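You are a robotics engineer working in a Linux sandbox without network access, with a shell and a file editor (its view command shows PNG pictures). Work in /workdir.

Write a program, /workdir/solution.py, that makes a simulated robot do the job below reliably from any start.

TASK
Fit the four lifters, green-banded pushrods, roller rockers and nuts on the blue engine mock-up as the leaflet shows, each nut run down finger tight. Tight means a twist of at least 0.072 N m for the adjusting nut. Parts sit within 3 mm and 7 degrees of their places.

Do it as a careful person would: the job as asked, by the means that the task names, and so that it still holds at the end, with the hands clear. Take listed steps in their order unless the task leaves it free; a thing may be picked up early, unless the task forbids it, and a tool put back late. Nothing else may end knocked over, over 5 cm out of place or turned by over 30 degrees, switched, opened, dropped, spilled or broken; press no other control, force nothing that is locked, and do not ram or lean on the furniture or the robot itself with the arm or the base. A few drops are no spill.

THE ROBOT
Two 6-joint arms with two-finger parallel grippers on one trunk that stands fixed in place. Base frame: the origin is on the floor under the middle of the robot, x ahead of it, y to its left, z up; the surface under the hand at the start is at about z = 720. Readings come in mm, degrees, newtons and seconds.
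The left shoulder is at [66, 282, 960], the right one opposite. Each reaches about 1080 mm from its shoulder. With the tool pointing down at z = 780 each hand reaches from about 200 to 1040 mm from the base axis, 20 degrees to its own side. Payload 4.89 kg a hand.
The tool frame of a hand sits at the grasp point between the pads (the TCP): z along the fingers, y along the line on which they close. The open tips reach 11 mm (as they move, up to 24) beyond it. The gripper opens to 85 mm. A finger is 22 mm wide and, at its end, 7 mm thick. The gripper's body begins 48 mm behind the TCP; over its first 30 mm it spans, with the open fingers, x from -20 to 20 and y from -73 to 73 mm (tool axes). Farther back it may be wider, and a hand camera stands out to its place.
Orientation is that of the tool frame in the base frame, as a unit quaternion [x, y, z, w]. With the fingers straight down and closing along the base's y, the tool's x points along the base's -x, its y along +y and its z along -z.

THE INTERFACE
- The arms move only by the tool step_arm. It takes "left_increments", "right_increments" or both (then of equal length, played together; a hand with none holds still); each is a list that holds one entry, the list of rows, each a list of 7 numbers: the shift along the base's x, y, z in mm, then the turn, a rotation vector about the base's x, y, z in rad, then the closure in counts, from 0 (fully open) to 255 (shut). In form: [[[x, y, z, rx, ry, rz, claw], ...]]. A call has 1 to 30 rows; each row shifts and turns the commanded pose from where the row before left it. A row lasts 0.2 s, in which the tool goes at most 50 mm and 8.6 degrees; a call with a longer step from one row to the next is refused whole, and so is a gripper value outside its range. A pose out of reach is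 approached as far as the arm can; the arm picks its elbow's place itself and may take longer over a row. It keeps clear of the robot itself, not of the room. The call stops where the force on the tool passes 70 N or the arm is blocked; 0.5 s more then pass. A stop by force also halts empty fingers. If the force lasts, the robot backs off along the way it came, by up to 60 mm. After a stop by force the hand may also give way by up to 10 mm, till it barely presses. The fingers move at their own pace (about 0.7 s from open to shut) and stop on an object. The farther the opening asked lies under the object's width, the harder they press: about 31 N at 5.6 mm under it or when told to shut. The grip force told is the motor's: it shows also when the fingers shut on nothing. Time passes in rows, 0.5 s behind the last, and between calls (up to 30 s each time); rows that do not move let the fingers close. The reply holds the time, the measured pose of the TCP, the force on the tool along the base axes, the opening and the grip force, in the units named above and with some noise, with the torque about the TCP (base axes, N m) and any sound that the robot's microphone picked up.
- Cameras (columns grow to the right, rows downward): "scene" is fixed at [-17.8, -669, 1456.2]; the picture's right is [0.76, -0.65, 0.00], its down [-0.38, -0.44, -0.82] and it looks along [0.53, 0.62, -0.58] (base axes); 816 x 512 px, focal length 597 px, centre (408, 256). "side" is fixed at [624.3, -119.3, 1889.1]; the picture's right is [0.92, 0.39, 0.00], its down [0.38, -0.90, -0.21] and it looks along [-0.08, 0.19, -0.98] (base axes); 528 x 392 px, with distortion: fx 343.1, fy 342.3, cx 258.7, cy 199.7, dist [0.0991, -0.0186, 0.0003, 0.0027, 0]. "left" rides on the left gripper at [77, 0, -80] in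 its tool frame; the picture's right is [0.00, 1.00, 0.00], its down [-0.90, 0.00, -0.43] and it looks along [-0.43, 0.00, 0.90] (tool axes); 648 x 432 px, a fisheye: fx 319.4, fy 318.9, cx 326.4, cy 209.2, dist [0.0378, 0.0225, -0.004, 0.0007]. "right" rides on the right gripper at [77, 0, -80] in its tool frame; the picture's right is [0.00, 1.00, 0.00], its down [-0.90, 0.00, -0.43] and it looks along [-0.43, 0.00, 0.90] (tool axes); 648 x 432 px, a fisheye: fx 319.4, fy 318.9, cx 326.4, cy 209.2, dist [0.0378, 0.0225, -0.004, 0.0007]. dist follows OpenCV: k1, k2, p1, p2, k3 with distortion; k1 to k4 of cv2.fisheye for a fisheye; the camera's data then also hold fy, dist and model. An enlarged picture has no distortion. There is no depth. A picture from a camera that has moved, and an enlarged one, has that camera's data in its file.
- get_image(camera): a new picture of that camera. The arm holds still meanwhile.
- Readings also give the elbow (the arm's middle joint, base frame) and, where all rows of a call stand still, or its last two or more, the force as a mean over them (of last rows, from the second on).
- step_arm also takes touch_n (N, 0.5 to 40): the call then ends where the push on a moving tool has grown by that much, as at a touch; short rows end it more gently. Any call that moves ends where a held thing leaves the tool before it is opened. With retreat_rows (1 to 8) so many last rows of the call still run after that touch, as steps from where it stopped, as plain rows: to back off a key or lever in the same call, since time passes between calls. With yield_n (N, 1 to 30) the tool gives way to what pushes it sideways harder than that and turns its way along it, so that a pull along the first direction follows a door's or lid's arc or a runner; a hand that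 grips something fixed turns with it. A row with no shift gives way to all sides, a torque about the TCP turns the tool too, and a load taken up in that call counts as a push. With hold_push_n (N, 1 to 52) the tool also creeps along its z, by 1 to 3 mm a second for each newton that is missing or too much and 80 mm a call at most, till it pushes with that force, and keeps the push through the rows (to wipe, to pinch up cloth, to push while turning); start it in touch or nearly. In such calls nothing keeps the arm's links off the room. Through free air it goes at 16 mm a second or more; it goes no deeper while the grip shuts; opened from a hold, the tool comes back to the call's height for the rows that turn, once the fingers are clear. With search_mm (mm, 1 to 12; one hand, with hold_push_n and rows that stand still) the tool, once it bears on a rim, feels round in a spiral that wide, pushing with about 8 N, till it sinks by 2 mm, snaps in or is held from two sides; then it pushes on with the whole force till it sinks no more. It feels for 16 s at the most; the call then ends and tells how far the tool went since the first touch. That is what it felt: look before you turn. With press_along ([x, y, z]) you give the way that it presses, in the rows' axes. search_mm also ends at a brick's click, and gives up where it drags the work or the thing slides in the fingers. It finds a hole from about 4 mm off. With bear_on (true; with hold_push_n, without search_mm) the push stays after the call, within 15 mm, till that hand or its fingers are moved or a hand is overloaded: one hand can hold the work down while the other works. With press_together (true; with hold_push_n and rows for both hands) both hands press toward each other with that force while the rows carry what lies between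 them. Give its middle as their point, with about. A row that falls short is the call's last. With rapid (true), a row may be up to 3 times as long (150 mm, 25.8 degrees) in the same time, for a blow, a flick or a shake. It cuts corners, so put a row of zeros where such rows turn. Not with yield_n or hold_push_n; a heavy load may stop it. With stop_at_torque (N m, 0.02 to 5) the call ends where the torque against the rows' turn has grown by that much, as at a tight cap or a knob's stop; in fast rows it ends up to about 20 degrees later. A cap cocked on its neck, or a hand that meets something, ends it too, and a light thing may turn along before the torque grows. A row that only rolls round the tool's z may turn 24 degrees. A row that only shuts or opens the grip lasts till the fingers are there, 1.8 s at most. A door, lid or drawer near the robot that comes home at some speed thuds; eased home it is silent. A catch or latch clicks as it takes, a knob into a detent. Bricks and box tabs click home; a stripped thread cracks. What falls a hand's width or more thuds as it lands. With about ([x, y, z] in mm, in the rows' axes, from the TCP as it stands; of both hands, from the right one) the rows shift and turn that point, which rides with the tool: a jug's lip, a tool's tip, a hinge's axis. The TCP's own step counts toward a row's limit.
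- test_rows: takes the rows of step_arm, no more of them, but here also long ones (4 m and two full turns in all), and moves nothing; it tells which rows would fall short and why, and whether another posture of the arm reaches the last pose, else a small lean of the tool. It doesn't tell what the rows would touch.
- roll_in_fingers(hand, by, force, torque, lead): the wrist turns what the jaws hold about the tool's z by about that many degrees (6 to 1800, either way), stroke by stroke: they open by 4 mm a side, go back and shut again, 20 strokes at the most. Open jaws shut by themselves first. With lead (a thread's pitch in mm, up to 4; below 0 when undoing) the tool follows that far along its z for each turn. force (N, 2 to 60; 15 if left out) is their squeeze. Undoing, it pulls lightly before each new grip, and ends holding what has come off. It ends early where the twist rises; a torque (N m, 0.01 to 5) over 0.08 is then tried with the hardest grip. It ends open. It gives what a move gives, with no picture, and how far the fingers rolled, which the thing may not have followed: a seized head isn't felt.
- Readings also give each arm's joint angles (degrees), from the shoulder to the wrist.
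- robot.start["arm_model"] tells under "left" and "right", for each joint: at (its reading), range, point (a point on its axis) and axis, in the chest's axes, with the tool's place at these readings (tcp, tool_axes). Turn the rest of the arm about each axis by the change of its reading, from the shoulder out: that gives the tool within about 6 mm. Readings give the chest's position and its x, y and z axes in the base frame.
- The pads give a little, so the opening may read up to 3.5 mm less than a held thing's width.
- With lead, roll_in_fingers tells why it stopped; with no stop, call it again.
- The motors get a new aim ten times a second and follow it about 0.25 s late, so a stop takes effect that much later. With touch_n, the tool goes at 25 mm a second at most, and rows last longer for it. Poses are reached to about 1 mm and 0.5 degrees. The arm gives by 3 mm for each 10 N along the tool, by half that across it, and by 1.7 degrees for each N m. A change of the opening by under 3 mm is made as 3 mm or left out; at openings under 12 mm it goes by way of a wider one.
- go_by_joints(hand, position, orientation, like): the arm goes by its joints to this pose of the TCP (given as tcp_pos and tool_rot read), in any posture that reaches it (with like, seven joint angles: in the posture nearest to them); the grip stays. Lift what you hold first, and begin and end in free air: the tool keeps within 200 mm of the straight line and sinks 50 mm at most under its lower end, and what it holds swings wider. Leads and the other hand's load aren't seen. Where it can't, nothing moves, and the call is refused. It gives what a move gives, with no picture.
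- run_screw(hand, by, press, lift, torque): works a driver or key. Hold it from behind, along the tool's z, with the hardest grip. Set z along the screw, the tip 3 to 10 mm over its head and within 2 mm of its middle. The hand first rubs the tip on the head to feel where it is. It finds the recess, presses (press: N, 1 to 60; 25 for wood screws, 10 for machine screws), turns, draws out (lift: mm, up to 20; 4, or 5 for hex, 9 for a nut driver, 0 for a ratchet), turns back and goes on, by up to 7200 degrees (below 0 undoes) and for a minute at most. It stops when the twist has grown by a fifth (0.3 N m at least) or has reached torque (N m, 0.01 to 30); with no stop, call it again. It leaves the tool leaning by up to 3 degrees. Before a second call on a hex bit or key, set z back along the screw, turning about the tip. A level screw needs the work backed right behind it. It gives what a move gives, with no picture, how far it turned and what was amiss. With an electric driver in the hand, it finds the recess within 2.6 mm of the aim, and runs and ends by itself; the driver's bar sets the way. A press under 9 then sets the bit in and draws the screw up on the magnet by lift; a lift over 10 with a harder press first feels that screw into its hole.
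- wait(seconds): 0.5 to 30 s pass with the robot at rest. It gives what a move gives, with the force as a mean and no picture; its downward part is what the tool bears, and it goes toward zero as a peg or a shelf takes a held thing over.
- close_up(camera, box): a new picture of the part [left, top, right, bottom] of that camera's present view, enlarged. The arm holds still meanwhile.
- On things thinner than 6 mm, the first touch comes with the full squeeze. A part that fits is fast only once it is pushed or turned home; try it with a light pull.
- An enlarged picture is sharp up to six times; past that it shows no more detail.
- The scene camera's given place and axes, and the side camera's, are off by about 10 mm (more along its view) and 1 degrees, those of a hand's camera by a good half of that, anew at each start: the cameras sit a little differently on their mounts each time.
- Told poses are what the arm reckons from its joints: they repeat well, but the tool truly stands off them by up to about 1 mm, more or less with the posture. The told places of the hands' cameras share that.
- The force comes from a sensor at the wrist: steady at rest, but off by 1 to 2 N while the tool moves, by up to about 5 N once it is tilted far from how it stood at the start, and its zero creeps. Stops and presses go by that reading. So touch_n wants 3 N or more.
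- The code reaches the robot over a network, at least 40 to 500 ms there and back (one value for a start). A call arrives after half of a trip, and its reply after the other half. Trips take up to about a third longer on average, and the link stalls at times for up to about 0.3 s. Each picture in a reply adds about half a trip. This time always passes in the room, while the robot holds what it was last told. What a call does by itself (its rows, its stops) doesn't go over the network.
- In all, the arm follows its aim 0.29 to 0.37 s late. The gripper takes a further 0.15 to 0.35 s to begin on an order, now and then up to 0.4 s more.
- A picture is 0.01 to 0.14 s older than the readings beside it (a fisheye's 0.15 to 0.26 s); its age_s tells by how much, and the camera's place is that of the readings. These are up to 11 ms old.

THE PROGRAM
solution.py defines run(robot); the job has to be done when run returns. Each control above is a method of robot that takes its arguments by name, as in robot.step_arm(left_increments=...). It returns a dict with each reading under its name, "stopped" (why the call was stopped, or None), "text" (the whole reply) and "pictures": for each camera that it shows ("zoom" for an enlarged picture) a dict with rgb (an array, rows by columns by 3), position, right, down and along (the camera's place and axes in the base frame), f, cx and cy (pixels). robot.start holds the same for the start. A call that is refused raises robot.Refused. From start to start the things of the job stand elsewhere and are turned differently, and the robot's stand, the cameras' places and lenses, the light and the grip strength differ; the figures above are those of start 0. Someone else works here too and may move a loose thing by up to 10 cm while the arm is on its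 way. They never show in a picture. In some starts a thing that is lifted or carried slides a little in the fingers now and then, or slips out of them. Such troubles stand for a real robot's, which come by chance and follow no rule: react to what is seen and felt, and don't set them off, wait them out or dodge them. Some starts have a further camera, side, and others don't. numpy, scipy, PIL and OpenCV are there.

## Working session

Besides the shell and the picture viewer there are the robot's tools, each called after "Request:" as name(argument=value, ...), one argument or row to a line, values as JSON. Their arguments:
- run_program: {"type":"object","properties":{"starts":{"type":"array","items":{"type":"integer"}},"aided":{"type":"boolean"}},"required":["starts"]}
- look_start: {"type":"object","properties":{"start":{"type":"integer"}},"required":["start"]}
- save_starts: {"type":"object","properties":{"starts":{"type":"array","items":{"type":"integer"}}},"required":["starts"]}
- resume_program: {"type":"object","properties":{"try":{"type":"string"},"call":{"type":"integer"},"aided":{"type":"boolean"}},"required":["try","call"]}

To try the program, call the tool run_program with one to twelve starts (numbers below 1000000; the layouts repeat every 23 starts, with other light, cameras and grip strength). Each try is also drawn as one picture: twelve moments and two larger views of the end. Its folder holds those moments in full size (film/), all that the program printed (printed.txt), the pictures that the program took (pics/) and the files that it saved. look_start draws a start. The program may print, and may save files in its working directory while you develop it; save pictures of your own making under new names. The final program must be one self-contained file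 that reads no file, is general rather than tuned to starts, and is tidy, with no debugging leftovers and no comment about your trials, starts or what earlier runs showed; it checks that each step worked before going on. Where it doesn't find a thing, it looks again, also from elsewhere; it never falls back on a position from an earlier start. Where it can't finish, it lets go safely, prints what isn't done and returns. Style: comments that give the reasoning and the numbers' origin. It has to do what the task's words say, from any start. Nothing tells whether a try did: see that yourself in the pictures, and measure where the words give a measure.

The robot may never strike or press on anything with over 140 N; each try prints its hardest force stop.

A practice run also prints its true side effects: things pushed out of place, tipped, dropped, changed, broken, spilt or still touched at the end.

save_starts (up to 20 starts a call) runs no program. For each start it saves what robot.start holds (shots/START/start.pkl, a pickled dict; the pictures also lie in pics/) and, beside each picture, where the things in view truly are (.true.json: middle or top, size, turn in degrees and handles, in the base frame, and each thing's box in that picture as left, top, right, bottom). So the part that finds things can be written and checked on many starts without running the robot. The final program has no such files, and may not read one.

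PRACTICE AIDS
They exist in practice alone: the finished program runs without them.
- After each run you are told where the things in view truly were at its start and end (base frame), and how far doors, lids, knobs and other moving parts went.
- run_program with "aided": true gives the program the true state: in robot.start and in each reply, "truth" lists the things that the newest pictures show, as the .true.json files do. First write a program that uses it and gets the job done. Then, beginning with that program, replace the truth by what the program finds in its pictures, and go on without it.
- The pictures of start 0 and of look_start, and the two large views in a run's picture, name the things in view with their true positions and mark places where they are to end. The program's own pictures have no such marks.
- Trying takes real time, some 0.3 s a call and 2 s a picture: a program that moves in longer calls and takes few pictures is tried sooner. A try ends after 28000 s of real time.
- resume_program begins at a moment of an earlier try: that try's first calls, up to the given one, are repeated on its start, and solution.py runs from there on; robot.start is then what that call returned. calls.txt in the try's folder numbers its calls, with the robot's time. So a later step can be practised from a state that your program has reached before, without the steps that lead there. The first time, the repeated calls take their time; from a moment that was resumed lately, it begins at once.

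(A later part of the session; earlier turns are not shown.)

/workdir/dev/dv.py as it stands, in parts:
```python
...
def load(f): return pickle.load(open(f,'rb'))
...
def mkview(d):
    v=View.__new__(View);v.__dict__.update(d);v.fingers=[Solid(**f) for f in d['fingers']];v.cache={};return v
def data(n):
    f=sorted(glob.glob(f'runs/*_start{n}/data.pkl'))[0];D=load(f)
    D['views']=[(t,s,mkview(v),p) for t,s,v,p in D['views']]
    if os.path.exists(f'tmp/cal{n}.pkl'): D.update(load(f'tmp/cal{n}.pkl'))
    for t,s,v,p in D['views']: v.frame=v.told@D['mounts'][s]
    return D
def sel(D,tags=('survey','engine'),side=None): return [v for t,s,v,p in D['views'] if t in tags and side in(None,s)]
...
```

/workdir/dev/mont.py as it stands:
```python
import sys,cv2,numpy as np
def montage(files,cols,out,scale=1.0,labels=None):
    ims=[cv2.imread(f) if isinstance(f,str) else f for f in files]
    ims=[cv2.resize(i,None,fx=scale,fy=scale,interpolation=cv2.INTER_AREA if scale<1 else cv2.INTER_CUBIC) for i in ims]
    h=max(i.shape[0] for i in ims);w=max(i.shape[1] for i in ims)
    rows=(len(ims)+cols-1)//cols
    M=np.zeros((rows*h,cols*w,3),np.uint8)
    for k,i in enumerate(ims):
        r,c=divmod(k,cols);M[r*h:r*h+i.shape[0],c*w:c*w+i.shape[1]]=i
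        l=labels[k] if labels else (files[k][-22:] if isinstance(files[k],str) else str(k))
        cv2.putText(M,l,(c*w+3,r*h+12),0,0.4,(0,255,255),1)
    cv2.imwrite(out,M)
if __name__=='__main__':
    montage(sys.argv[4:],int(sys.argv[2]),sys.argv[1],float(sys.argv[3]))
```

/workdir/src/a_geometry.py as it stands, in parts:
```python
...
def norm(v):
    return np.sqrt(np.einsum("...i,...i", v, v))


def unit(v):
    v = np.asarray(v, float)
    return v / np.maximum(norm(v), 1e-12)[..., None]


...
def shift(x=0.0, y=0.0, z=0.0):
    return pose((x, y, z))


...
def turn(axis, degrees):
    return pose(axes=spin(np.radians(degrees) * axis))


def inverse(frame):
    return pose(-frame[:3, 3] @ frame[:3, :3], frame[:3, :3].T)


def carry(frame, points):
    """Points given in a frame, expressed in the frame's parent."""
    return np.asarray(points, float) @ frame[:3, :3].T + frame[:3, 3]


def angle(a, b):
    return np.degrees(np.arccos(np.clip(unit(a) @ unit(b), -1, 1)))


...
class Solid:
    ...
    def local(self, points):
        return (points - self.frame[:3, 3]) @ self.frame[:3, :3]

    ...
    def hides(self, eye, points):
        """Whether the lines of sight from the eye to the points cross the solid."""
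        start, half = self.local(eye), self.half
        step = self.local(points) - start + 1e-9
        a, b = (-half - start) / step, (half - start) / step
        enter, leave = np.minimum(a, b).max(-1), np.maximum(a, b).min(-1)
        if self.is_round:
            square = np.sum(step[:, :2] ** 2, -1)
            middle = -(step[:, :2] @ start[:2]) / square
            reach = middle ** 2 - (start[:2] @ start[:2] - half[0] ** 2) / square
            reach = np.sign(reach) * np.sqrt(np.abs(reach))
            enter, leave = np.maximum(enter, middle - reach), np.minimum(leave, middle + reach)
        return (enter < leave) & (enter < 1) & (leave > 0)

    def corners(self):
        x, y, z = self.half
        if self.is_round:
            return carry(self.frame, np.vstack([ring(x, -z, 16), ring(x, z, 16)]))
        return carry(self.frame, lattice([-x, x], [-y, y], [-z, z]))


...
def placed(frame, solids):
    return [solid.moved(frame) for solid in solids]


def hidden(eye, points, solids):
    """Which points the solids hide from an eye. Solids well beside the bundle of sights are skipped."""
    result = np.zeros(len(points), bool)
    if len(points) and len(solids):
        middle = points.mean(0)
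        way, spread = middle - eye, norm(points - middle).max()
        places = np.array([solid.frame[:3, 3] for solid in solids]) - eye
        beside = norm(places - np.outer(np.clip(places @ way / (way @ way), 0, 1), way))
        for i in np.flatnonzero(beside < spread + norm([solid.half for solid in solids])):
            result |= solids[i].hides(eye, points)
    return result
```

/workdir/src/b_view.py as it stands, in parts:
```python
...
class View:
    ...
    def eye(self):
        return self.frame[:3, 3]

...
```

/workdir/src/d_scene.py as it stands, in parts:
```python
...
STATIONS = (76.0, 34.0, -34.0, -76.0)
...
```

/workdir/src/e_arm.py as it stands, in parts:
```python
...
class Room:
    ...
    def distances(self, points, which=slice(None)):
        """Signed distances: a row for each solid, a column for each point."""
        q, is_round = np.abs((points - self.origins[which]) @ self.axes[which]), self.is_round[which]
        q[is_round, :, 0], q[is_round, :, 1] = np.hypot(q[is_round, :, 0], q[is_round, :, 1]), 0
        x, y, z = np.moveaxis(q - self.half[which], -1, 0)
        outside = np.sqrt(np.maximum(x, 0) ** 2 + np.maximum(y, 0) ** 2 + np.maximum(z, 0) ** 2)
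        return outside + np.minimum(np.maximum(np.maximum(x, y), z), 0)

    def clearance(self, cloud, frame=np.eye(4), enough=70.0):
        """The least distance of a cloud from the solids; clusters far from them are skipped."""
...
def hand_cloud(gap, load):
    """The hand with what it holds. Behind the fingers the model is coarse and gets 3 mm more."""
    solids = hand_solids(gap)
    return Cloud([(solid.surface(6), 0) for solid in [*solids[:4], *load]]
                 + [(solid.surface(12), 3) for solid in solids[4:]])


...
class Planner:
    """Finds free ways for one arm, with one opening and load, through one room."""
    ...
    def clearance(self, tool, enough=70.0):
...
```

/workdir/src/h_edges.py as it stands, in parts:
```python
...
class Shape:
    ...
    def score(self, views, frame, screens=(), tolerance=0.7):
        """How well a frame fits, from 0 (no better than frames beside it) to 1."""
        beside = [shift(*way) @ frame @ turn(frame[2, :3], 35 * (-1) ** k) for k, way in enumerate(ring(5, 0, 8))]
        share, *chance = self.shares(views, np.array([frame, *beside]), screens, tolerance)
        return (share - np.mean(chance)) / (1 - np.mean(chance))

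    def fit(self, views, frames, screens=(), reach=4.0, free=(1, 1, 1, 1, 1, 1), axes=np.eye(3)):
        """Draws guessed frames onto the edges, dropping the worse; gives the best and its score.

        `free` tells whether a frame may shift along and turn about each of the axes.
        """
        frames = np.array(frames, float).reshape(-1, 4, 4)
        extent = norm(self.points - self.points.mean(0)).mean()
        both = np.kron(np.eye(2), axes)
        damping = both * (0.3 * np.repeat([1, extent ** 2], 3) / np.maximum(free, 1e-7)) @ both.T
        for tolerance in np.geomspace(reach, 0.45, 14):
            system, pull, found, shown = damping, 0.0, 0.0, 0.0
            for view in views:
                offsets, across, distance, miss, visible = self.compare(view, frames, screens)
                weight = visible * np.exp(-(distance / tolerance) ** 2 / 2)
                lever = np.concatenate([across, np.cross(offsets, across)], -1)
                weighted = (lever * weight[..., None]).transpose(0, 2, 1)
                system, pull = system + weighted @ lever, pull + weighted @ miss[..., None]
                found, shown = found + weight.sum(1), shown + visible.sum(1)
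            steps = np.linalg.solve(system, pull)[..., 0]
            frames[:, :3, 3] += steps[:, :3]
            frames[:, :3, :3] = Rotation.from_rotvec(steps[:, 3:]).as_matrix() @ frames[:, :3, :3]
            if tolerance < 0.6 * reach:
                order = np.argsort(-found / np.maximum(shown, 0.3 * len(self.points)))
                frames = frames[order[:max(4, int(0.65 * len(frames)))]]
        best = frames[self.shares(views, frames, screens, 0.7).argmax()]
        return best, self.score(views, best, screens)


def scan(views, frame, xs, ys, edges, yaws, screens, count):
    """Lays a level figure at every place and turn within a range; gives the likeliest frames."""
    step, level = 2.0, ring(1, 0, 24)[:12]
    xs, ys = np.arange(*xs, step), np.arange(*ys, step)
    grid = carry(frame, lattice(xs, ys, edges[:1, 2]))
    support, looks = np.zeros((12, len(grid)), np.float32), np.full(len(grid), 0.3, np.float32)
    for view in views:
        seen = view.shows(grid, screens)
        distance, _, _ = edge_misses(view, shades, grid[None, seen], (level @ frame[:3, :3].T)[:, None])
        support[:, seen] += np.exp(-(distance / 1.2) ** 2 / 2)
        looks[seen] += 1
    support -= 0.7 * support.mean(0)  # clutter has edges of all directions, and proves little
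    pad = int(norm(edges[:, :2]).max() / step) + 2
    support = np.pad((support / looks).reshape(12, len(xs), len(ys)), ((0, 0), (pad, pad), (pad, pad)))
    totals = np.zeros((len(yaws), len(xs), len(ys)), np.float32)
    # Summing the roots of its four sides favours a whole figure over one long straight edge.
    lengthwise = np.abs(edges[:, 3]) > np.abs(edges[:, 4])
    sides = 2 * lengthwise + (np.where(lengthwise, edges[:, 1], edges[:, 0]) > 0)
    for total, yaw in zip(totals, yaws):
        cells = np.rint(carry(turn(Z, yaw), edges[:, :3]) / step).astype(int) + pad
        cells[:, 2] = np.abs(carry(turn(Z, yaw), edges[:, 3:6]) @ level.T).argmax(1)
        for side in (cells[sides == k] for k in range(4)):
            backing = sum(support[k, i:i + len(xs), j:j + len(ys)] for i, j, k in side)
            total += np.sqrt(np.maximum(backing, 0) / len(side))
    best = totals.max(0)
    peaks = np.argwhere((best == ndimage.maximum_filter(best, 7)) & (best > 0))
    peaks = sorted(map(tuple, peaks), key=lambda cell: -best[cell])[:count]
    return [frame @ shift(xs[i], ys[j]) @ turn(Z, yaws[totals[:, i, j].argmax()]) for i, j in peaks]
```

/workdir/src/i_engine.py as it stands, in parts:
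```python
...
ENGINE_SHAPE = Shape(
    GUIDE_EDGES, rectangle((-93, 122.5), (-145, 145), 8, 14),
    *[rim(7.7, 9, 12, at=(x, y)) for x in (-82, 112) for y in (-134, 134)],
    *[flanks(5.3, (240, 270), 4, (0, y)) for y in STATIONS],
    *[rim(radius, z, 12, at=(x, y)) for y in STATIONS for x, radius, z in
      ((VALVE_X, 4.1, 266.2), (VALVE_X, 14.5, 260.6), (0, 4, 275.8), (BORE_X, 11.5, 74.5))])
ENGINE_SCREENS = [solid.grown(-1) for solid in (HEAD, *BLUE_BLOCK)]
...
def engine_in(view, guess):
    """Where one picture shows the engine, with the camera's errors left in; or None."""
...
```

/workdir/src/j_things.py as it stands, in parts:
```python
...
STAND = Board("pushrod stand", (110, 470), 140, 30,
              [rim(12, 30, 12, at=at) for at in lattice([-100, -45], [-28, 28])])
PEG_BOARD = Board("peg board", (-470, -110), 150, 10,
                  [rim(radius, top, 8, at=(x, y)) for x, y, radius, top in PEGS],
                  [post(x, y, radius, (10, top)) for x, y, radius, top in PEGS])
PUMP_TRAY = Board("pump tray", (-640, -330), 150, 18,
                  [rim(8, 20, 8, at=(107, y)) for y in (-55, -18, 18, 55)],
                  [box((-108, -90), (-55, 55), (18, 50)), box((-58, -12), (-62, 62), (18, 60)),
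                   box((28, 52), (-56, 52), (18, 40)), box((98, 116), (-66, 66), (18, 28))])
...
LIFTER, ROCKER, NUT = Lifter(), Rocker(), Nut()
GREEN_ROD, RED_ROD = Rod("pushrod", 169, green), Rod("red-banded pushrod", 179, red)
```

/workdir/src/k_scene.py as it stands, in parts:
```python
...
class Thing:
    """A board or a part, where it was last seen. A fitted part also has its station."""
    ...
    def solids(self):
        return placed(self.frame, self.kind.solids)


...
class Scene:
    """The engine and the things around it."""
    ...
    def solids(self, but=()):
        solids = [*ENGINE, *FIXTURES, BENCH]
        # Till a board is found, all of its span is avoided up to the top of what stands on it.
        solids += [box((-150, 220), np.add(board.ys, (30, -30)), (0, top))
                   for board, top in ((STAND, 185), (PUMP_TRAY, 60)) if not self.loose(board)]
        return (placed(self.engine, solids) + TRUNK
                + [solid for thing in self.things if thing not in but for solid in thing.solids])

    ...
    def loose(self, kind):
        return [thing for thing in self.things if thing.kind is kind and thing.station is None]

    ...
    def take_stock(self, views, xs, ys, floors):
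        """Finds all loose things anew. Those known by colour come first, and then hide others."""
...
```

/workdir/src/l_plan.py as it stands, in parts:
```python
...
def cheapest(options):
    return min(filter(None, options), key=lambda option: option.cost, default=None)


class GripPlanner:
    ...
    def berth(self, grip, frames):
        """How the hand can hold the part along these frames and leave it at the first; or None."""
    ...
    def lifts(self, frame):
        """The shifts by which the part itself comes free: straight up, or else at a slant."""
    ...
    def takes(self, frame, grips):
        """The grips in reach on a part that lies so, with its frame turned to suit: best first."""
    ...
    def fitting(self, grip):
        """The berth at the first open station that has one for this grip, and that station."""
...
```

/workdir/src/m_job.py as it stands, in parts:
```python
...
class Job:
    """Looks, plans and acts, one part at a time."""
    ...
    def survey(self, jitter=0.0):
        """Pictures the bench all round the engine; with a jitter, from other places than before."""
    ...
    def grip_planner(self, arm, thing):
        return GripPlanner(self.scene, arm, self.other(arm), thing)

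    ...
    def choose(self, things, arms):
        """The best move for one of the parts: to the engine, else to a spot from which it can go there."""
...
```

```bash
cd /workdir && cat dev/dv.py dev/e9.py dev/fake.py; cat tmp/t9.py; ls runs | head -80
```

```text
import glob,pickle,sys,time,os,json
sys.path.insert(0,'/workdir/dev')
for _f in sorted(glob.glob('/workdir/src/*.py')): exec(compile(open(_f).read(),_f,'exec'))
from mont import montage
np.set_printoptions(precision=2,suppress=True,linewidth=170)
def load(f): return pickle.load(open(f,'rb'))
M0=pose((-6.21,0.52,11.98),spin(np.radians([-0.03,-0.98,0.1])))
def canvas(v,k=1,g=.7):
    return cv2.resize((255*(v.rgb[:,:,::-1]/255.)**g).astype(np.uint8),None,fx=k,fy=k,interpolation=cv2.INTER_CUBIC)
def line(im,v,a,b,col,k=1):
    P=np.linspace(a,b,30);P=P[(P-v.eye)@v.frame[:3,2]>30]
    if len(P)>1: cv2.polylines(im,[np.int32(np.clip((v.project(P)+.5)*k-.5,-9000,9000)*16)],False,col,1,cv2.LINE_AA,4)
def draw(im,v,solids,k=1,col=(0,255,0)):
    for s in solids:
        c=s.corners()
        E=[(i,(i+1)%16) for i in range(16)]+[(16+i,16+(i+1)%16) for i in range(16)]+[(i,i+16) for i in range(0,16,4)] if s.is_round else [(i,i^b) for i in range(8) for b in(1,2,4) if i<i^b]
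        for i,j in E: line(im,v,c[i],c[j],col,k)
    return im
def ray(v,u,w):
    if v.model=='fisheye':
        K=np.array([[v.focal[0],0,v.centre[0]],[0,v.focal[1],v.centre[1]],[0,0,1]])
        d=unit(np.r_[cv2.fisheye.undistortPoints(np.array([[[u,w]]],float),K,np.array(v.dist))[0,0],1])
    else: d=v.sights([u,w])
    return v.eye,v.frame[:3,:3]@d
def tri(rays):
    A=sum(np.eye(3)-np.outer(d,d) for o,d in rays); b=sum((np.eye(3)-np.outer(d,d))@o for o,d in rays)
    P=np.linalg.solve(A,b); return P,np.array([np.linalg.norm(np.cross(P-o,d)) for o,d in rays])
def plane(v,F,axes,ra,rb,c,res=.5,step=20,g=.7):
    a=np.arange(ra[0],ra[1],res);b=np.arange(rb[0],rb[1],res)
    P=np.zeros((len(b),len(a),3));P[...,axes[0]]=a[None];P[...,axes[1]]=b[:,None];P[...,3-sum(axes)]=c
    im=cv2.remap(canvas(v,1,g),v.project(carry(F,P)).astype(np.float32),None,cv2.INTER_CUBIC)
    if step:
        o=im.copy()
        for t in np.arange(np.ceil(ra[0]/step)*step,ra[1],step): u=int(round((t-ra[0])/res));cv2.line(o,(u,0),(u,9999),(0,255,0));cv2.putText(im,'%g'%t,(u-8,24),0,.35,(0,255,255));cv2.putText(o,'%g'%t,(u-8,24),0,.35,(0,255,255))
        for t in np.arange(np.ceil(rb[0]/step)*step,rb[1],step): u=int(round((t-rb[0])/res));cv2.line(o,(0,u),(9999,u),(0,255,0));cv2.putText(im,'%g'%t,(0,u),0,.35,(0,255,255));cv2.putText(o,'%g'%t,(0,u),0,.35,(0,255,255))
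        im=cv2.addWeighted(im,.75,o,.25,0)
    return im
def mkview(d):
    v=View.__new__(View);v.__dict__.update(d);v.fingers=[Solid(**f) for f in d['fingers']];v.cache={};return v
def data(n):
    f=sorted(glob.glob(f'runs/*_start{n}/data.pkl'))[0];D=load(f)
    D['views']=[(t,s,mkview(v),p) for t,s,v,p in D['views']]
    if os.path.exists(f'tmp/cal{n}.pkl'): D.update(load(f'tmp/cal{n}.pkl'))
    for t,s,v,p in D['views']: v.frame=v.told@D['mounts'][s]
    return D
def sel(D,tags=('survey','engine'),side=None): return [v for t,s,v,p in D['views'] if t in tags and side in(None,s)]
DBG=[];NS=[1,2,3,4,5,6,7,8,9,10,12,13,15,17,18,20]
def overlay(im,v,shape,F,k=1,blockers=()):
    off,ac,d,m,sh=shape.compare(v,F[None],blockers)
    for p,dd in zip(v.project(F[:3,3]+off[0][sh[0]]),d[0][sh[0]]):
        cv2.circle(im,tuple(np.int32(((p+.5)*k-.5)*16)),16,(0,255,0) if dd<.6 else (0,0,255),-1,cv2.LINE_AA,4)
    return im
def six(F): return np.r_[F[:3,3],np.degrees(Rotation.from_matrix(F[:3,:3]).as_rotvec())]
def bundle(make,p,groups,tols=(1.2,.8,.6,.5,.4,.4),stiff=.3):
    """groups: [views, frame, blockers-fn]; refines parameters p (dict) and the frames."""
    keys=list(p)
    for tol in tols:
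        S=make(p);dS=[make(p|{k:p[k]+.01}) for k in keys]
        dP=np.stack([(s.points-S.points)/.01 for s in dS],-1);dR=np.concatenate([(s.radii-S.radii)/.01 for s in dS],-1)
        A=np.eye(len(keys))*stiff*len(groups);b=np.zeros(len(keys));back=[];sc=[]
        for g in groups:
            V,F,B=g;L=[];J=[];W=[];M=[]
            for v in V:
                off,ac,d,m,sh=[a[0] for a in S.compare(v,F[None],B(F))]
                L.append(np.c_[ac,np.cross(off,ac)][sh]);J.append((np.einsum('ni,nik->nk',ac@F[:3,:3],dP)+dR)[sh]);W.append(np.exp(-(d[sh]/tol)**2/2));M.append(m[sh])
            L,J,W,M=map(np.concatenate,(L,J,W,M));sc.append(W.mean())
            H=np.linalg.inv(L.T@(L*W[:,None])+np.eye(6)*1e-2);C=L.T@(J*W[:,None]);r=L.T@(W*M)
            A+=J.T@(J*W[:,None])-C.T@H@C;b+=J.T@(W*M)-C.T@H@r;back.append((H,C,r))
        x=np.linalg.solve(A,b);p={k:p[k]+dx for k,dx in zip(keys,x)}
        for g,(H,C,r) in zip(groups,back):
            s=H@(r-C@x);g[1]=pose(g[1][:3,3]+s[:3],spin(s[3:])@g[1][:3,:3])
        print(tol,np.mean(sc).round(3),end=' ')
    print({k:round(float(v),2) for k,v in p.items()});return p

View.scale=lambda self,p:self.focal[0]/max((p-self.eye)@self.frame[:3,2],1.)

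import pickle,time
np.set_printoptions(precision=1,suppress=True,linewidth=170)
def six(F): return np.r_[F[:3,3],np.degrees(Rotation.from_matrix(F[:3,:3]).as_rotvec())]
def vd(v): return dict(v.__dict__,fingers=[f.__dict__ for f in v.fingers],cache={})
def run(robot):
    j=Job(robot);S=[];pic=Arm.picture;tag=['engine'];T={}
    def picture(self,p,w):
        v=pic(self,p,w);S.append((tag[0],self.side,v,p));return v
    Arm.picture=picture
    j.find_engine();tag[0]='survey'
    Scene.take_stock=lambda *a:0
    j.survey()
    pickle.dump(dict(E=j.scene.engine,truth=robot.start['truth'],end=j.arms[1].reply['truth'],engines={a.side:a.engine for a in j.arms},mounts={a.side:a.mount for a in j.arms},views=[(t,s,vd(v),p) for t,s,v,p in S]),open('survey.pkl','wb'))
    print(*[six(a.engine)[[0,1,2,5]].round(2).tolist() for a in j.able_arms()],len(S),max(a.reply['clock'] for a in j.arms))
exec(open('/workdir/dev/dv.py').read())
class Fake:
    Refused=KeyError
    def __init__(s,n):
        s.start=load(f'shots/{n}/start.pkl');s.st=dict(s.start);s.st['stopped']=None;s.n=0
        T={}
        for f in glob.glob(f'shots/{n}/pics/*.true.json'):
            d=json.load(open(f))
            for t in [v for v in d.values() if isinstance(v,list)][0]: T[str(t['centre'])]=t
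        s.start['truth']=s.st['truth']=list(T.values());s.z=load('runs/005_start0/r_sz00.pkl')
    def step_arm(s,**k):
        s.st=dict(s.st);s.n+=1
        for h in('left','right'):
            for r in k.get(h+'_increments',[[]])[0]:
                assert norm(r[:3])<=50 and np.degrees(norm(r[3:6]))<=8.6,r
                s.st[h+'_tcp_pos']=np.add(s.st[h+'_tcp_pos'],r[:3]);R=Rotation.from_rotvec(r[3:6])*Rotation.from_quat(s.st[h+'_tool_rot']);s.st[h+'_tool_rot']=R.as_quat()
                s.st[h+'_joint angles']=np.insert(posture(h,pose(s.st[h+'_tcp_pos'],R.as_matrix())),2,0);s.st['clock']+=.2
        s.st['clock']+=.8
        return s.st
    def close_up(s,**k): return {'pictures':{'zoom':s.z}}
if __name__=='__main__':
    exec(open(sys.argv[1]).read());calibrate=lambda v:np.eye(4);pickle.dump=lambda *a:0
    for n in sys.argv[2:]:
        r=Fake(int(n));print('--',n);run(r);print(r.st['clock'],r.n)
exec(open('dev/dv.py').read())
cv2.setNumThreads(1)
for n in map(int,sys.argv[1:]):
    D=data(n);E=D['T'];V=sel(D,('survey',));B=placed(E,ENGINE_SCREENS[:3]+FIXTURES[1:5]);print('start',n)
    for K in(ROCKER,NUT,LIFTER):
        t0=time.time();R=[]
        for g in K.guesses(V,E,(-200,270),(-460,430),B):
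            c=g[0][:3,3];W=[v for v in V if v.within(v.project(c)) and not hidden(v.eye,c[None],B+v.fingers)[0]]
            if not W: continue
            F,sc=K.shape.fit(W,g,B,reach=9 if K is ROCKER else 4)
            if K is ROCKER: F,sc=K.shape.fit(W,[F]+[shift(*(carry(F,K.middle)-carry(f,K.middle)))@f for f in g],B,reach=5)
            R.append((K.shape.score(W,F,B,1.),carry(F,K.middle),len(W),F))
        R.sort(key=lambda r:-r[0]);keep=[]
        for r in R:
            if all(norm(r[1]-k[1])>15 for k in keep): keep.append(r)
        o=[];B=B+[s for r in keep if r[0]>.45 for s in placed(r[3],K.solids)]
        for sc,c,k,F in keep[:6]:
            t=min(D['truth'],key=lambda t:norm(c-t['centre']));d=norm(c-t['centre'])
            o.append(f"{sc:.2f}/{k}:"+(f"{d:.1f},{angle(F[:3,2],Z)-t['tilt']:.0f}" if d<15 and K.name in t['name'] else 'X'+(t['name'][-3:] if d<30 else str(carry(inverse(E),c).round().astype(int)))))
        print(' ',K.name,*o,round(time.time()-t0,1),'s')
003_start1
004_start0
005_start0
006_start0
007_start0
008_start0
009_start0
010_start0
011_start0
012_start0
013_start13
013_start18
013_start20
013_start9
014_start1
014_start10
014_start12
014_start15
014_start17
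014_start2
014_start3
014_start4
014_start5
014_start6
014_start7
014_start8
015_start0
015_start1
015_start10
015_start11
015_start2
015_start3
015_start4
015_start5
015_start6
015_start7
015_start8
015_start9
```

View /workdir/start0/pics/000_scene.png

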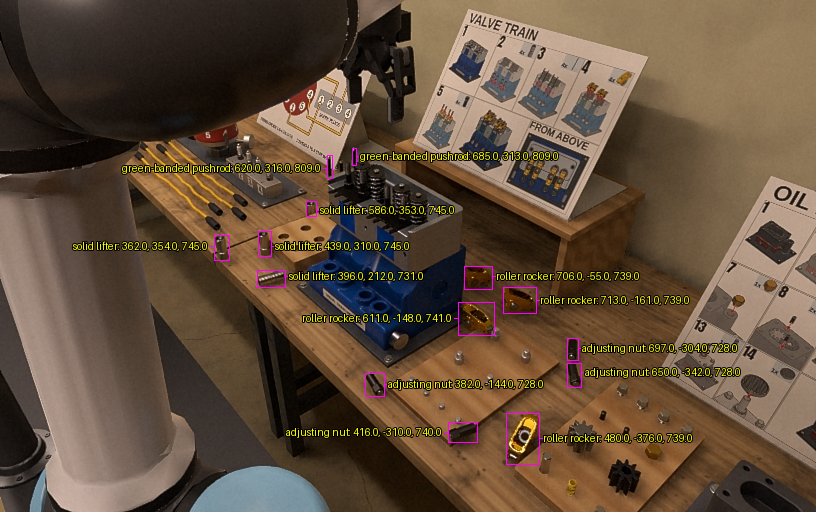

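```bash
cd /workdir && python - <<'E'
import re
s=open('src/h_edges.py').read()
s=s.replace("for side in (cells[sides == k] for k in range(4)):","for side in (cells[sides == k] for k in np.unique(sides)):")
s=s.replace("""        frames = np.array(frames, float).reshape(-1, 4, 4)
        extent""","""        frames = np.array(frames, float).reshape(-1, 4, 4)
        if not len(frames) or not views:
            return np.eye(4), 0.0
        extent""")
open('src/h_edges.py','w').write(s)
E
cat > tmp/t10.py <<'E'
exec(open('dev/dv.py').read())
cv2.setNumThreads(1)
for n in map(int,sys.argv[1:]):
    D=data(n);E=D['T'];o=[]
    for v in sel(D,('engine',)):
        v.frame=v.told;t0=time.time()
        g=shift(12,-10)@E@turn(Z,6)
        F=engine_in(v,g)
        o.append('None' if F is None else f"{ENGINE_SHAPE.score([v],F,placed(F,ENGINE_SCREENS)):.2f}/{norm((F-E)[:3,3]):.0f}")
    print(n,*o,round(time.time()-t0,1))
E
export OMP_NUM_THREADS=1; python tmp/t10.py 1 2 3 4 5 6 7 8 & python tmp/t10.py 9 10 12 13 15 17 18 20; wait
```

```text
9 0.75/4 0.76/3 0.81/7 0.79/9 0.4
10 0.75/9 0.76/8 0.78/8 0.79/10 0.4
12 0.76/6 0.81/6 0.77/10 0.78/11 0.4
13 0.72/10 0.78/10 0.77/10 0.77/9 0.4
15 0.80/10 0.78/10 0.79/5 0.77/6 0.4
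17 0.73/10 0.76/9 0.78/8 0.79/8 0.4
18 None 0.74/12 0.76/18 0.73/17 0.4
20 0.80/4 0.79/3 0.80/6 0.77/5 0.4
1 0.77/10 0.79/9 0.77/9 0.81/9 0.4
2 0.78/6 0.76/5 0.76/4 0.79/4 0.4
3 0.75/12 0.77/9 0.79/9 0.77/8 0.4
4 0.78/10 0.78/10 0.78/8 0.78/8 0.4
5 0.73/3 0.78/5 0.76/7 0.78/8 0.4
6 0.81/10 0.80/11 0.77/9 0.77/8 0.4
7 0.80/13 0.78/12 0.72/3 0.80/5 0.4
8 0.74/14 0.79/14 0.77/8 0.78/8 0.4
```

```bash
cd /workdir && cat src/*.py dev/e9.py > solution.py && python -c "
exec(open('solution.py').read())"
```

```text
(no output)
```

Request:
run_program(
  starts=[0],
  aided=true,
)

```text
start 0: the program ran to its end; ended at 128 s after 67 calls; force stops 0; side effects: none; picture: runs/016_start0/film.png
truly, at the start (base frame, mm): solid lifter middle [396.0, 212.0, 731.0], turned -102.0 degrees; green-banded pushrod middle [620.0, 316.0, 809.0], turned -93.0 degrees; roller rocker middle [611.0, -148.0, 741.0], turned 92.0 degrees; solid lifter middle [362.0, 354.0, 745.0], turned 62.0 degrees; green-banded pushrod middle [615.0, 220.0, 809.0], turned -93.0 degrees; roller rocker middle [480.0, -376.0, 739.0], turned 15.0 degrees; solid lifter middle [586.0, 353.0, 745.0], turned 37.0 degrees; green-banded pushrod middle [685.0, 313.0, 809.0], turned -93.0 degrees; roller rocker middle [706.0, -55.0, 739.0], turned 163.0 degrees; solid lifter middle [439.0, 310.0, 745.0], turned -71.0 degrees; green-banded pushrod middle [682.0, 265.0, 809.0], turned -93.0 degrees; roller rocker middle [713.0, -161.0, 739.0], turned 137.0 degrees; adjusting nut middle [382.0, -144.0, 728.0], turned -13.0 degrees; adjusting nut middle [697.0, -304.0, 728.0], turned -57.0 degrees; adjusting nut middle [416.0, -310.0, 740.0], turned -107.0 degrees; adjusting nut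 middle [650.0, -342.0, 728.0], turned -44.0 degrees
truly, at the end (base frame, mm): solid lifter middle [396.0, 212.0, 731.0], turned -102.0 degrees; green-banded pushrod middle [620.0, 316.0, 809.0], turned -93.0 degrees; roller rocker middle [611.0, -148.0, 741.0], turned 92.0 degrees; solid lifter middle [362.0, 354.0, 745.0], turned 62.0 degrees; green-banded pushrod middle [615.0, 220.0, 809.0], turned -93.0 degrees; roller rocker middle [480.0, -376.0, 739.0], turned 15.0 degrees; solid lifter middle [586.0, 353.0, 745.0], turned 37.0 degrees; green-banded pushrod middle [685.0, 313.0, 809.0], turned -93.0 degrees; roller rocker middle [706.0, -55.0, 739.0], turned 163.0 degrees; solid lifter middle [439.0, 310.0, 745.0], turned -71.0 degrees; green-banded pushrod middle [682.0, 265.0, 809.0], turned -93.0 degrees; roller rocker middle [713.0, -161.0, 739.0], turned 137.0 degrees; adjusting nut middle [382.0, -144.0, 728.0], turned -13.0 degrees; adjusting nut middle [697.0, -304.0, 728.0], turned -57.0 degrees; adjusting nut middle [416.0, -310.0, 740.0], turned -107.0 degrees; adjusting nut middle [650.0, -342.0, 728.0], turned -44.0 degrees
[517.58, 19.79, 718.44, 0.05] [517.8, 20.71, 719.62, 0.06] 40 127.0
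```

```bash
cd /workdir && cat >> dev/dv.py <<'E'
def sdata(n):
    fs=sorted(glob.glob(f'runs/*_start{n}/survey.pkl'))
    if not fs:
        D=data(n);D['E']=D['T'];return D
    D=load(fs[-1]);D['views']=[(t,s,mkview(v),p) for t,s,v,p in D['views']];return D
KN={'solid lifter':LIFTER,'green-banded pushrod':GREEN_ROD,'roller rocker':ROCKER,'adjusting nut':NUT}
def report(sc,truth):
    o=[];used=set()
    for name,K in KN.items():
        s=K.name[:3]+':'
        for t in truth:
            if t['name']==name:
                c=[th for th in sc.things if th.kind is K and norm(th.middle-t['centre'])<15]
                if c:
                    used.add(id(c[0]));tl=angle(c[0].frame[:3,2],Z);dt=abs(tl-t['tilt'])
                    if K is GREEN_ROD: dt=min(dt,abs(180-tl-t['tilt']))
                    s+=f" {c[0].score*100:.0f}/{norm(c[0].middle-t['centre']):.0f}"+(f"!{dt:.0f}" if dt>12 else '')
                else: s+=f" MISS{carry(inverse(sc.engine),t['centre']).round().astype(int).tolist()}t{t['tilt']:.0f}".replace(', ',',')
        o.append(s)
    for th in sc.things:
        if id(th) not in used:
            if isinstance(th.kind,Board) or th.kind is RED_ROD: o.append(f"{th.kind.name[:2]}{th.score*100:.0f}")
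            else: o.append(f"FALSE-{th.kind.name[:3]}{th.score*100:.0f}{carry(inverse(sc.engine),th.middle).round().astype(int).tolist()}".replace(', ',','))
    return ' '.join(o)
E
cat > tmp/t11.py <<'E'
exec(open('dev/dv.py').read())
cv2.setNumThreads(1)
for n in map(int,sys.argv[1:]):
    D=sdata(n);sc=Scene(D['E']);t0=time.time()
    sc.take_stock(sel(D,('survey',)),(-200,330),(-560,560),Scene.FLOORS)
    print(n,report(sc,D['truth']),round(time.time()-t0),'s',flush=True)
    pickle.dump((sc.engine,[(t.kind.name,t.frame,t.score) for t in sc.things]),open(f'tmp/stock{n}.pkl','wb'))
E
export OMP_NUM_THREADS=1; time python tmp/t11.py 0 & python tmp/t11.py 1; wait
```

```text
1 lif: 66/1 71/1 80/2 83/2 pus: 91/1 79/1 84/2 81/1 roc: 84/2 72/3 64/1 75/3 nut: 82/3 70/2 70/2 83/6 pu72 pe53 pu65 re89 re84 79 s
0 lif: 65/1 78/1 81/1 80/1 pus: 84/2 83/2 84/2 80/1 roc: 72/1 76/1 77/0 82/1 nut: 80/0 86/1 83/1 83/0 pu84 pe54 pu76 re86 re85 103 s
real	1m43.386s
user	1m40.997s
sys	0m0.494s
```

```bash
cd /workdir && export OMP_NUM_THREADS=1; python -m cProfile -o tmp/prof tmp/t11.py 0 >/dev/null; python -c "
import pstats;p=pstats.Stats('tmp/prof');p.sort_stats('cumtime').print_stats(24)" | cut -c1-130 | tail -26
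```

```text
    539/1    0.008    0.000  100.302  100.302 {built-in method builtins.exec}
        1    0.000    0.000  100.302  100.302 tmp/t11.py:1(<module>)
        1    0.000    0.000   99.670   99.670 /workdir/src/k_scene.py:90(take_stock)
        5    0.009    0.002   93.824   18.765 /workdir/src/k_scene.py:61(candidates)
       19    1.216    0.064   73.453    3.866 /workdir/src/h_edges.py:211(scan)
       16    0.008    0.001   68.889    4.306 /workdir/src/j_things.py:12(scanned)
    22152    1.122    0.000   66.865    0.003 /workdir/src/a_geometry.py:163(hidden)
   129243   14.853    0.000   63.807    0.000 /workdir/src/a_geometry.py:129(hides)
     4539    0.198    0.000   60.923    0.013 /workdir/src/b_view.py:45(shows)
   460895   49.469    0.000   49.469    0.000 {method 'reduce' of 'numpy.ufunc' objects}
       64    0.002    0.000   37.708    0.589 /workdir/src/j_things.py:57(lying)
       41    0.000    0.000   35.105    0.856 /workdir/src/j_things.py:231(guesses)
       49    0.001    0.000   33.808    0.690 /workdir/src/j_things.py:106(guesses)
      215    0.807    0.004   21.046    0.098 /workdir/src/h_edges.py:181(fit)
   148357    0.076    0.000   20.972    0.000 {method 'max' of 'numpy.ndarray' objects}
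   132675    0.070    0.000   20.896    0.000 {method 'min' of 'numpy.ndarray' objects}
    18145    7.959    0.000   19.661    0.001 /workdir/src/h_edges.py:70(edge_misses)
    17613    1.223    0.000   19.520    0.001 /workdir/src/h_edges.py:152(compare)
       86    0.005    0.000   11.353    0.132 /workdir/src/j_things.py:77(fit)
    41812    6.807    0.000    6.823    0.000 /workdir/src/b_view.py:25(project)
```

```bash
cd /workdir && python - <<'E'
s=open('src/a_geometry.py').read()
a=s.index('        start, half = self.local(eye), self.half')
b=s.index('    def corners(self):')
s=s[:a]+'''        start, half = self.local(eye)[:, None], self.half[:, None]
        step = self.frame[:3, :3].T @ (points - eye).T + 1e-9
        a, b = (-half - start) / step, (half - start) / step
        enter, leave = np.minimum(a, b).max(0), np.maximum(a, b).min(0)
        if self.is_round:
            square = step[0] ** 2 + step[1] ** 2
            middle = -(step[0] * start[0] + step[1] * start[1]) / square
            reach = middle ** 2 - (start[0] ** 2 + start[1] ** 2 - half[0] ** 2) / square
            reach = np.sign(reach) * np.sqrt(np.abs(reach))
            enter, leave = np.maximum(enter, middle - reach), np.minimum(leave, middle + reach)
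        return (enter < leave) & (enter < 1) & (leave > 0)

'''+s[b:]
a=s.index('def hidden(')
s=s[:a]+'''def hidden(eye, points, solids):
    """Which points the solids hide from an eye. Only sights that pass near a solid are traced."""
    result = np.zeros(len(points), bool)
    if len(points) and len(solids):
        places = np.array([solid.frame[:3, 3] for solid in solids]) - eye
        tangents = norm(places) ** 2 - norm(np.array([solid.half for solid in solids])) ** 2
        near = (places @ unit(points - eye).T) ** 2 > tangents[:, None]
        for i in np.flatnonzero(near.any(1)):
            traced = np.flatnonzero(near[i] & ~result)
            result[traced] = solids[i].hides(eye, points[traced])
    return result
'''
open('src/a_geometry.py','w').write(s)
E
export OMP_NUM_THREADS=1; python -m cProfile -o tmp/prof tmp/t11.py 0; python -c "
import pstats;p=pstats.Stats('tmp/prof');p.sort_stats('tottime').print_stats(8)" | cut -c1-130 | tail -10
```

```text
0 lif: 65/1 78/1 81/1 80/1 pus: 84/2 83/2 84/2 80/1 roc: 72/1 76/1 77/0 82/1 nut: 80/0 86/1 83/1 83/0 pu84 pe54 pu76 re86 re85 38 s
    18145    7.634    0.000   18.966    0.001 /workdir/src/h_edges.py:70(edge_misses)
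    41812    6.564    0.000    6.581    0.000 /workdir/src/b_view.py:25(project)
   261584    4.325    0.000    4.325    0.000 {method 'reduce' of 'numpy.ufunc' objects}
    22152    3.072    0.000    6.417    0.000 /workdir/src/a_geometry.py:163(hidden)
   112179    1.452    0.000    1.452    0.000 {built-in method numpy._core._multiarray_umath.c_einsum}
    51505    1.345    0.000    1.725    0.000 /workdir/src/a_geometry.py:129(hides)
    17613    1.185    0.000   13.033    0.001 /workdir/src/h_edges.py:152(compare)
       19    1.146    0.060   21.575    1.136 /workdir/src/h_edges.py:211(scan)
```

```bash
cd /workdir && export OMP_NUM_THREADS=1; python tmp/t11.py 2 3 4 5 6 7 8 & python tmp/t11.py 9 10 12 13 15 17 18 20; wait
```

```text
9 lif: 68/2 63/2 80/1 71/1 pus: 89/1 88/0 83/1 87/1 roc: 77/2 75/3 77/2 67/2 nut: 81/2 80/2 79/3 67/1 pu67 pe67 pu67 re85 re79 26 s
2 lif: 67/2 63/1 76/1 82/2 pus: 87/1 82/1 75/2 76/1 roc: 73/1 75/2 78/3 73/1 nut: 87/1 78/1 86/1 79/1 pu79 pe57 pu81 re85 re85 26 s
3 lif: 61/1 75/1 66/0 76/1 pus: 86/0 77/1 83/1 80/1 roc: 71/1 MISS[-73,-416,18]t81 66/2 74/1 nut: 73/1 82/1 74/1 84/1 pu70 pe62 pu26 re86 re79 24 s
10 lif: 49/4 66/2 51/2 61/2 pus: 75/2 80/1 72/1 76/1 roc: 64/1 69/2 77/1 68/1 nut: 62/3 81/1 80/0 77/1 pu68 pe54 pu78 re81 re80 27 s
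12 lif: 79/1 65/2 75/1 78/2 pus: 89/1 79/1 78/2 84/1 roc: 68/2 69/3 77/2 78/1 nut: 73/1 75/1 80/1 71/1 pu82 pe59 pu79 re85 re77 23 s
4 lif: 75/6 60/6 70/8 70/8 pus: 89/2 82/2 MISS[143,284,89]t2 78/2 roc: 68/3 76/3 59/1 82/2 nut: 78/3 76/3 77/2 77/3 pu50 pe49 pu76 re84 re83 27 s
13 lif: 58/2 67/2 64/2 55/1 pus: 80/1 72/1 85/1 79/1 roc: 63/1 75/1 85/1 74/1 nut: 81/1 79/2 89/2 83/1 pu59 pe52 pu78 re80 re78 27 s
5 lif: 81/3 65/1 78/1 67/2 pus: 89/1 84/1 82/1 76/1 roc: 76/1 67/1 74/1 80/1 nut: 79/1 68/1 79/1 83/1 pu65 pe57 pu81 re86 re85 25 s
6 lif: 74/1 73/1 75/1 83/1 pus: 92/1 79/1 85/1 87/0 roc: 74/1 77/2 70/1 74/2 nut: 85/2 79/2 82/3 81/2 pu71 pe66 pu74 re88 re82 26 s
15 lif: 80/0 81/1 84/1 78/0 pus: 90/0 91/1 85/1 80/0 roc: 72/2 78/1 85/1 84/1 nut: 80/1 81/1 78/1 72/1 pu84 pe56 pu89 re90 re87 27 s
17 lif: 69/1 70/0 72/2 75/0 pus: 88/1 88/1 81/1 81/1 roc: 74/1 64/1 77/2 72/4 nut: 76/1 86/2 83/1 75/1 pu73 pe63 pu79 re85 re84 25 s
7 lif: 74/2 66/1 86/2 81/1 pus: 90/1 83/0 81/1 87/1 roc: 80/1 63/1 82/1 MISS[162,-13,19]t45 nut: 85/1 70/2 76/2 89/1 pu67 pe61 pu80 re87 re85 27 s
18 lif: 57/1 75/1 74/1 MISS[-124,-3,11]t90 pus: 91/1 82/1 80/1 88/1 roc: 76/2 65/1 62/4 79/2 nut: 74/2 73/4 76/3 78/2 pu78 pe60 pu75 re88 re82 FALSE-lif53[-121,12,23] 24 s
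8 lif: MISS[157,228,25]t0 71/4 61/2 73/2 pus: 84/3 83/1 MISS[130,270,89]t2 76/2 roc: 84/1 85/1 75/1 66/0 nut: 70/2 61/2 84/1 76/1 pu58 pe65 pu75 re84 re81 FALSE-lif44[99,131,10] 24 s
20 lif: 72/1 88/1 85/1 72/1 pus: 90/1 90/1 MISS[140,277,89]t2 84/1 roc: 72/1 MISS[-36,-155,25]t53 86/1 82/1 nut: 73/1 79/1 81/2 76/1 pu80 pe59 pu85 re90 re90 26 s
```

```bash
cd /workdir && cat > tmp/t12.py <<'E'
exec(open('dev/dv.py').read())
cv2.setNumThreads(1)
KINDS={k.name:k for k in(LIFTER,GREEN_ROD,RED_ROD,ROCKER,NUT,STAND,PEG_BOARD,PUMP_TRAY)}
class R: pass
def job(n):
    r=R();r.start=load(f'shots/{n}/start.pkl');j=Job(r);E,T=load(f'tmp/stock{n}.pkl')
    j.scene=Scene(E);j.scene.things=[Thing(KINDS[k],f,s) for k,f,s in T]
    for a in j.arms: a.engine=E
    return j
if __name__=='__main__':
  for n in map(int,sys.argv[1:]):
    j=job(n);sc=j.scene;o=[];T0=time.time()
    for K in(LIFTER,GREEN_ROD,ROCKER,NUT):
        o.append(K.name[:3]+':')
        for _ in range(9):
            if not sc.loose(K): break
            t0=time.time();m=j.choose(sc.loose(K),j.arms);dt=time.time()-t0
            if not m:
                o.append('STUCK'+str([(carry(inverse(sc.engine),t.middle).round().astype(int).tolist(),round(angle(t.frame[:3,2],Z))) for t in sc.loose(K)]).replace(' ',''));break
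            o.append(f"{m.arm.side[0]}{m.cost:.0f}"+('*' if m.station is None else '')+(f'({dt:.0f}s)' if dt>8 else ''))
            if m.station is None: m.thing.frame=m.put.frames[0]
            else: m.thing.frame,m.thing.station=sc.engine@shift(y=m.station)@K.seat,m.station
        sc.things=[t for t in sc.things if t.kind is not K]
        for y in STATIONS: t=Thing(K,sc.engine@shift(y=y)@K.seat);t.station=y;sc.things.append(t)
    print(n,*o,round(time.time()-T0),'s',flush=True)
E
export OMP_NUM_THREADS=1; timeout 500 python tmp/t12.py 0 & timeout 500 python tmp/t12.py 1; wait
```

```text
1 lif: l7(11s) l7 l7 l7* r7 pus: l6 l6 r6 r6 roc: r8 r8 STUCK[([-9,-400,20],45),([188,27,19],48)] nut: r10(10s) r11(9s) r12 STUCK[([-114,3,2],93)] 80 s
0 lif: l7(14s) r7 l7 l9* l11 pus: l6(10s) l6 l6 l6 roc: r8 STUCK[([196,-180,20],46),([188,-75,20],46),([-38,-397,19],45)] nut: r10(15s) r11(9s) l11 l9*(8s) l10 100 s
```

```bash
cd /workdir && cat > tmp/t13.py <<'E'
__name__='x';exec(open('tmp/t12.py').read())
def why(j,th,top=4):
    sc=j.scene;out=[]
    for arm in j.arms:
        gp=j.grip_planner(arm,th);L=gp.lifts(th.frame)
        for c,g,st in gp.takes(th.frame,th.kind.grips):
            tool=st@g.tool;gap=min(85,g.width+7);cl=hand_cloud(gap,());d=gp.room.distances(carry(tool,cl.points))-cl.radii
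            i,k=np.unravel_index(d.argmin(),d.shape);s=gp.solids[i]
            full=Planner(arm.side,gp.room,gap).clearance(tool)
            b=cheapest(gp.berth(g,[x@st for x in l]) for l in L)
            out.append((-full,f"{arm.side[0]} w{g.width} fin{int(g.final)} lean{angle(tool[:3,2],-Z):.0f} hand{d.min():.1f} cl{cl.cluster[k]} at{carry(inverse(sc.engine),s.frame[:3,3]).round()} h{s.half.round()} full{full:.1f} lifts{len(L)} berth{b and round(b.cost)} put{b and g.final and bool(gp.fitting(g)[0])}"))
    print(th.kind.name,carry(inverse(sc.engine),th.middle).round(),(inverse(sc.engine)@th.frame)[:3,1 if th.kind is ROCKER else 2],len(out))
    for _,s in sorted(out)[:top]: print('  ',s)
if len(sys.argv)>2:
    j=job(int(sys.argv[1]))
    for a in sys.argv[2:]:
        p=carry(j.scene.engine,eval(a));why(j,min(j.scene.things,key=lambda t:norm(t.middle-p)))
E
python tmp/t13.py 0 196,-180,20 188,-75,20 -38,-397,19; python tmp/t13.py 1 -9,-400,20 188,27,19 -114,3,2
```

```text
rocker [ 196. -180.   20.] [ 0.67  0.75 -0.  ] 96
   l w26 fin1 lean1 hand-1.9 cl12 at[45.  0. 79.] h[ 68. 120.  71.] full-3.2 lifts1 berthNone putNone
   r w26 fin1 lean1 hand-1.9 cl12 at[45.  0. 79.] h[ 68. 120.  71.] full-3.2 lifts1 berthNone putNone
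   l w26 fin1 lean1 hand-2.0 cl12 at[45.  0. 79.] h[ 68. 120.  71.] full-4.8 lifts1 berthNone putNone
   r w26 fin1 lean1 hand-2.0 cl12 at[45.  0. 79.] h[ 68. 120.  71.] full-4.8 lifts1 berthNone putNone
rocker [188. -75.  20.] [ 0.29  0.96 -0.  ] 98
   r w26 fin1 lean1 hand-1.8 cl12 at[368.   0. 178.] h[132. 234.  11.] full-3.1 lifts1 berthNone putNone
   r w26 fin1 lean1 hand2.2 cl12 at[368.   0. 178.] h[132. 234.  11.] full-4.8 lifts1 berthNone putNone
   r w73.7 fin0 lean57 hand-10.2 cl0 at[179.   0. -30.] h[ 351. 1500.   30.] full-10.2 lifts1 berthNone putNone
   r w73.7 fin0 lean57 hand-10.2 cl1 at[179.   0. -30.] h[ 351. 1500.   30.] full-10.2 lifts1 berthNone putNone
rocker [ -38. -397.   19.] [ 0.25 -0.97  0.  ] 85
   l w26 fin1 lean15 hand-1.3 cl4 at[   7. -495.   39.] h[23. 62. 21.] full-1.3 lifts1 berthNone putNone
   l w26 fin1 lean15 hand-1.3 cl5 at[   7. -495.   39.] h[23. 62. 21.] full-1.3 lifts1 berthNone putNone
   r w26 fin1 lean15 hand-1.3 cl4 at[   7. -495.   39.] h[23. 62. 21.] full-1.3 lifts1 berthNone putNone
   r w26 fin1 lean15 hand-1.3 cl5 at[   7. -495.   39.] h[23. 62. 21.] full-1.3 lifts1 berthNone putNone
rocker [  -9. -400.   20.] [ 0.21 -0.98 -0.02] 77
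   r w26 fin1 lean45 hand-3.5 cl4 at[   9. -497.   39.] h[23. 62. 21.] full-3.5 lifts1 berthNone putNone
   r w26 fin1 lean45 hand-3.5 cl5 at[   9. -497.   39.] h[23. 62. 21.] full-3.5 lifts1 berthNone putNone
   r w26 fin1 lean45 hand-4.1 cl4 at[   9. -497.   39.] h[23. 62. 21.] full-4.1 lifts1 berthNone putNone
   r w26 fin1 lean45 hand-4.1 cl5 at[   9. -497.   39.] h[23. 62. 21.] full-4.1 lifts1 berthNone putNone
rocker [188.  27.  19.] [0.75 0.66 0.06] 100
   r w73.7 fin0 lean42 hand-9.2 cl0 at[179.   0. -30.] h[ 351. 1500.   30.] full-9.2 lifts1 berthNone putNone
   r w26 fin1 lean62 hand-10.1 cl12 at[368.   0. 178.] h[132. 234.  11.] full-10.1 lifts1 berthNone putNone
   r w73.7 fin0 lean47 hand-10.4 cl0 at[179.   0. -30.] h[ 351. 1500.   30.] full-10.4 lifts1 berthNone putNone
   r w73.7 fin0 lean54 hand-11.4 cl0 at[179.   0. -30.] h[ 351. 1500.   30.] full-11.4 lifts1 berthNone putNone
nut [-114.    3.    2.] [-0.02 -1.   -0.06] 1741
   l w18 fin0 lean21 hand-5.8 cl0 at[179.   0. -30.] h[ 351. 1500.   30.] full-5.8 lifts1 berthNone putNone
   r w18 fin0 lean21 hand-5.8 cl0 at[179.   0. -30.] h[ 351. 1500.   30.] full-5.8 lifts1 berthNone putNone
   l w18 fin0 lean21 hand-5.8 cl1 at[179.   0. -30.] h[ 351. 1500.   30.] full-5.8 lifts1 berthNone putNone
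   r w18 fin0 lean21 hand-5.8 cl1 at[179.   0. -30.] h[ 351. 1500.   30.] full-5.8 lifts1 berthNone putNone
```

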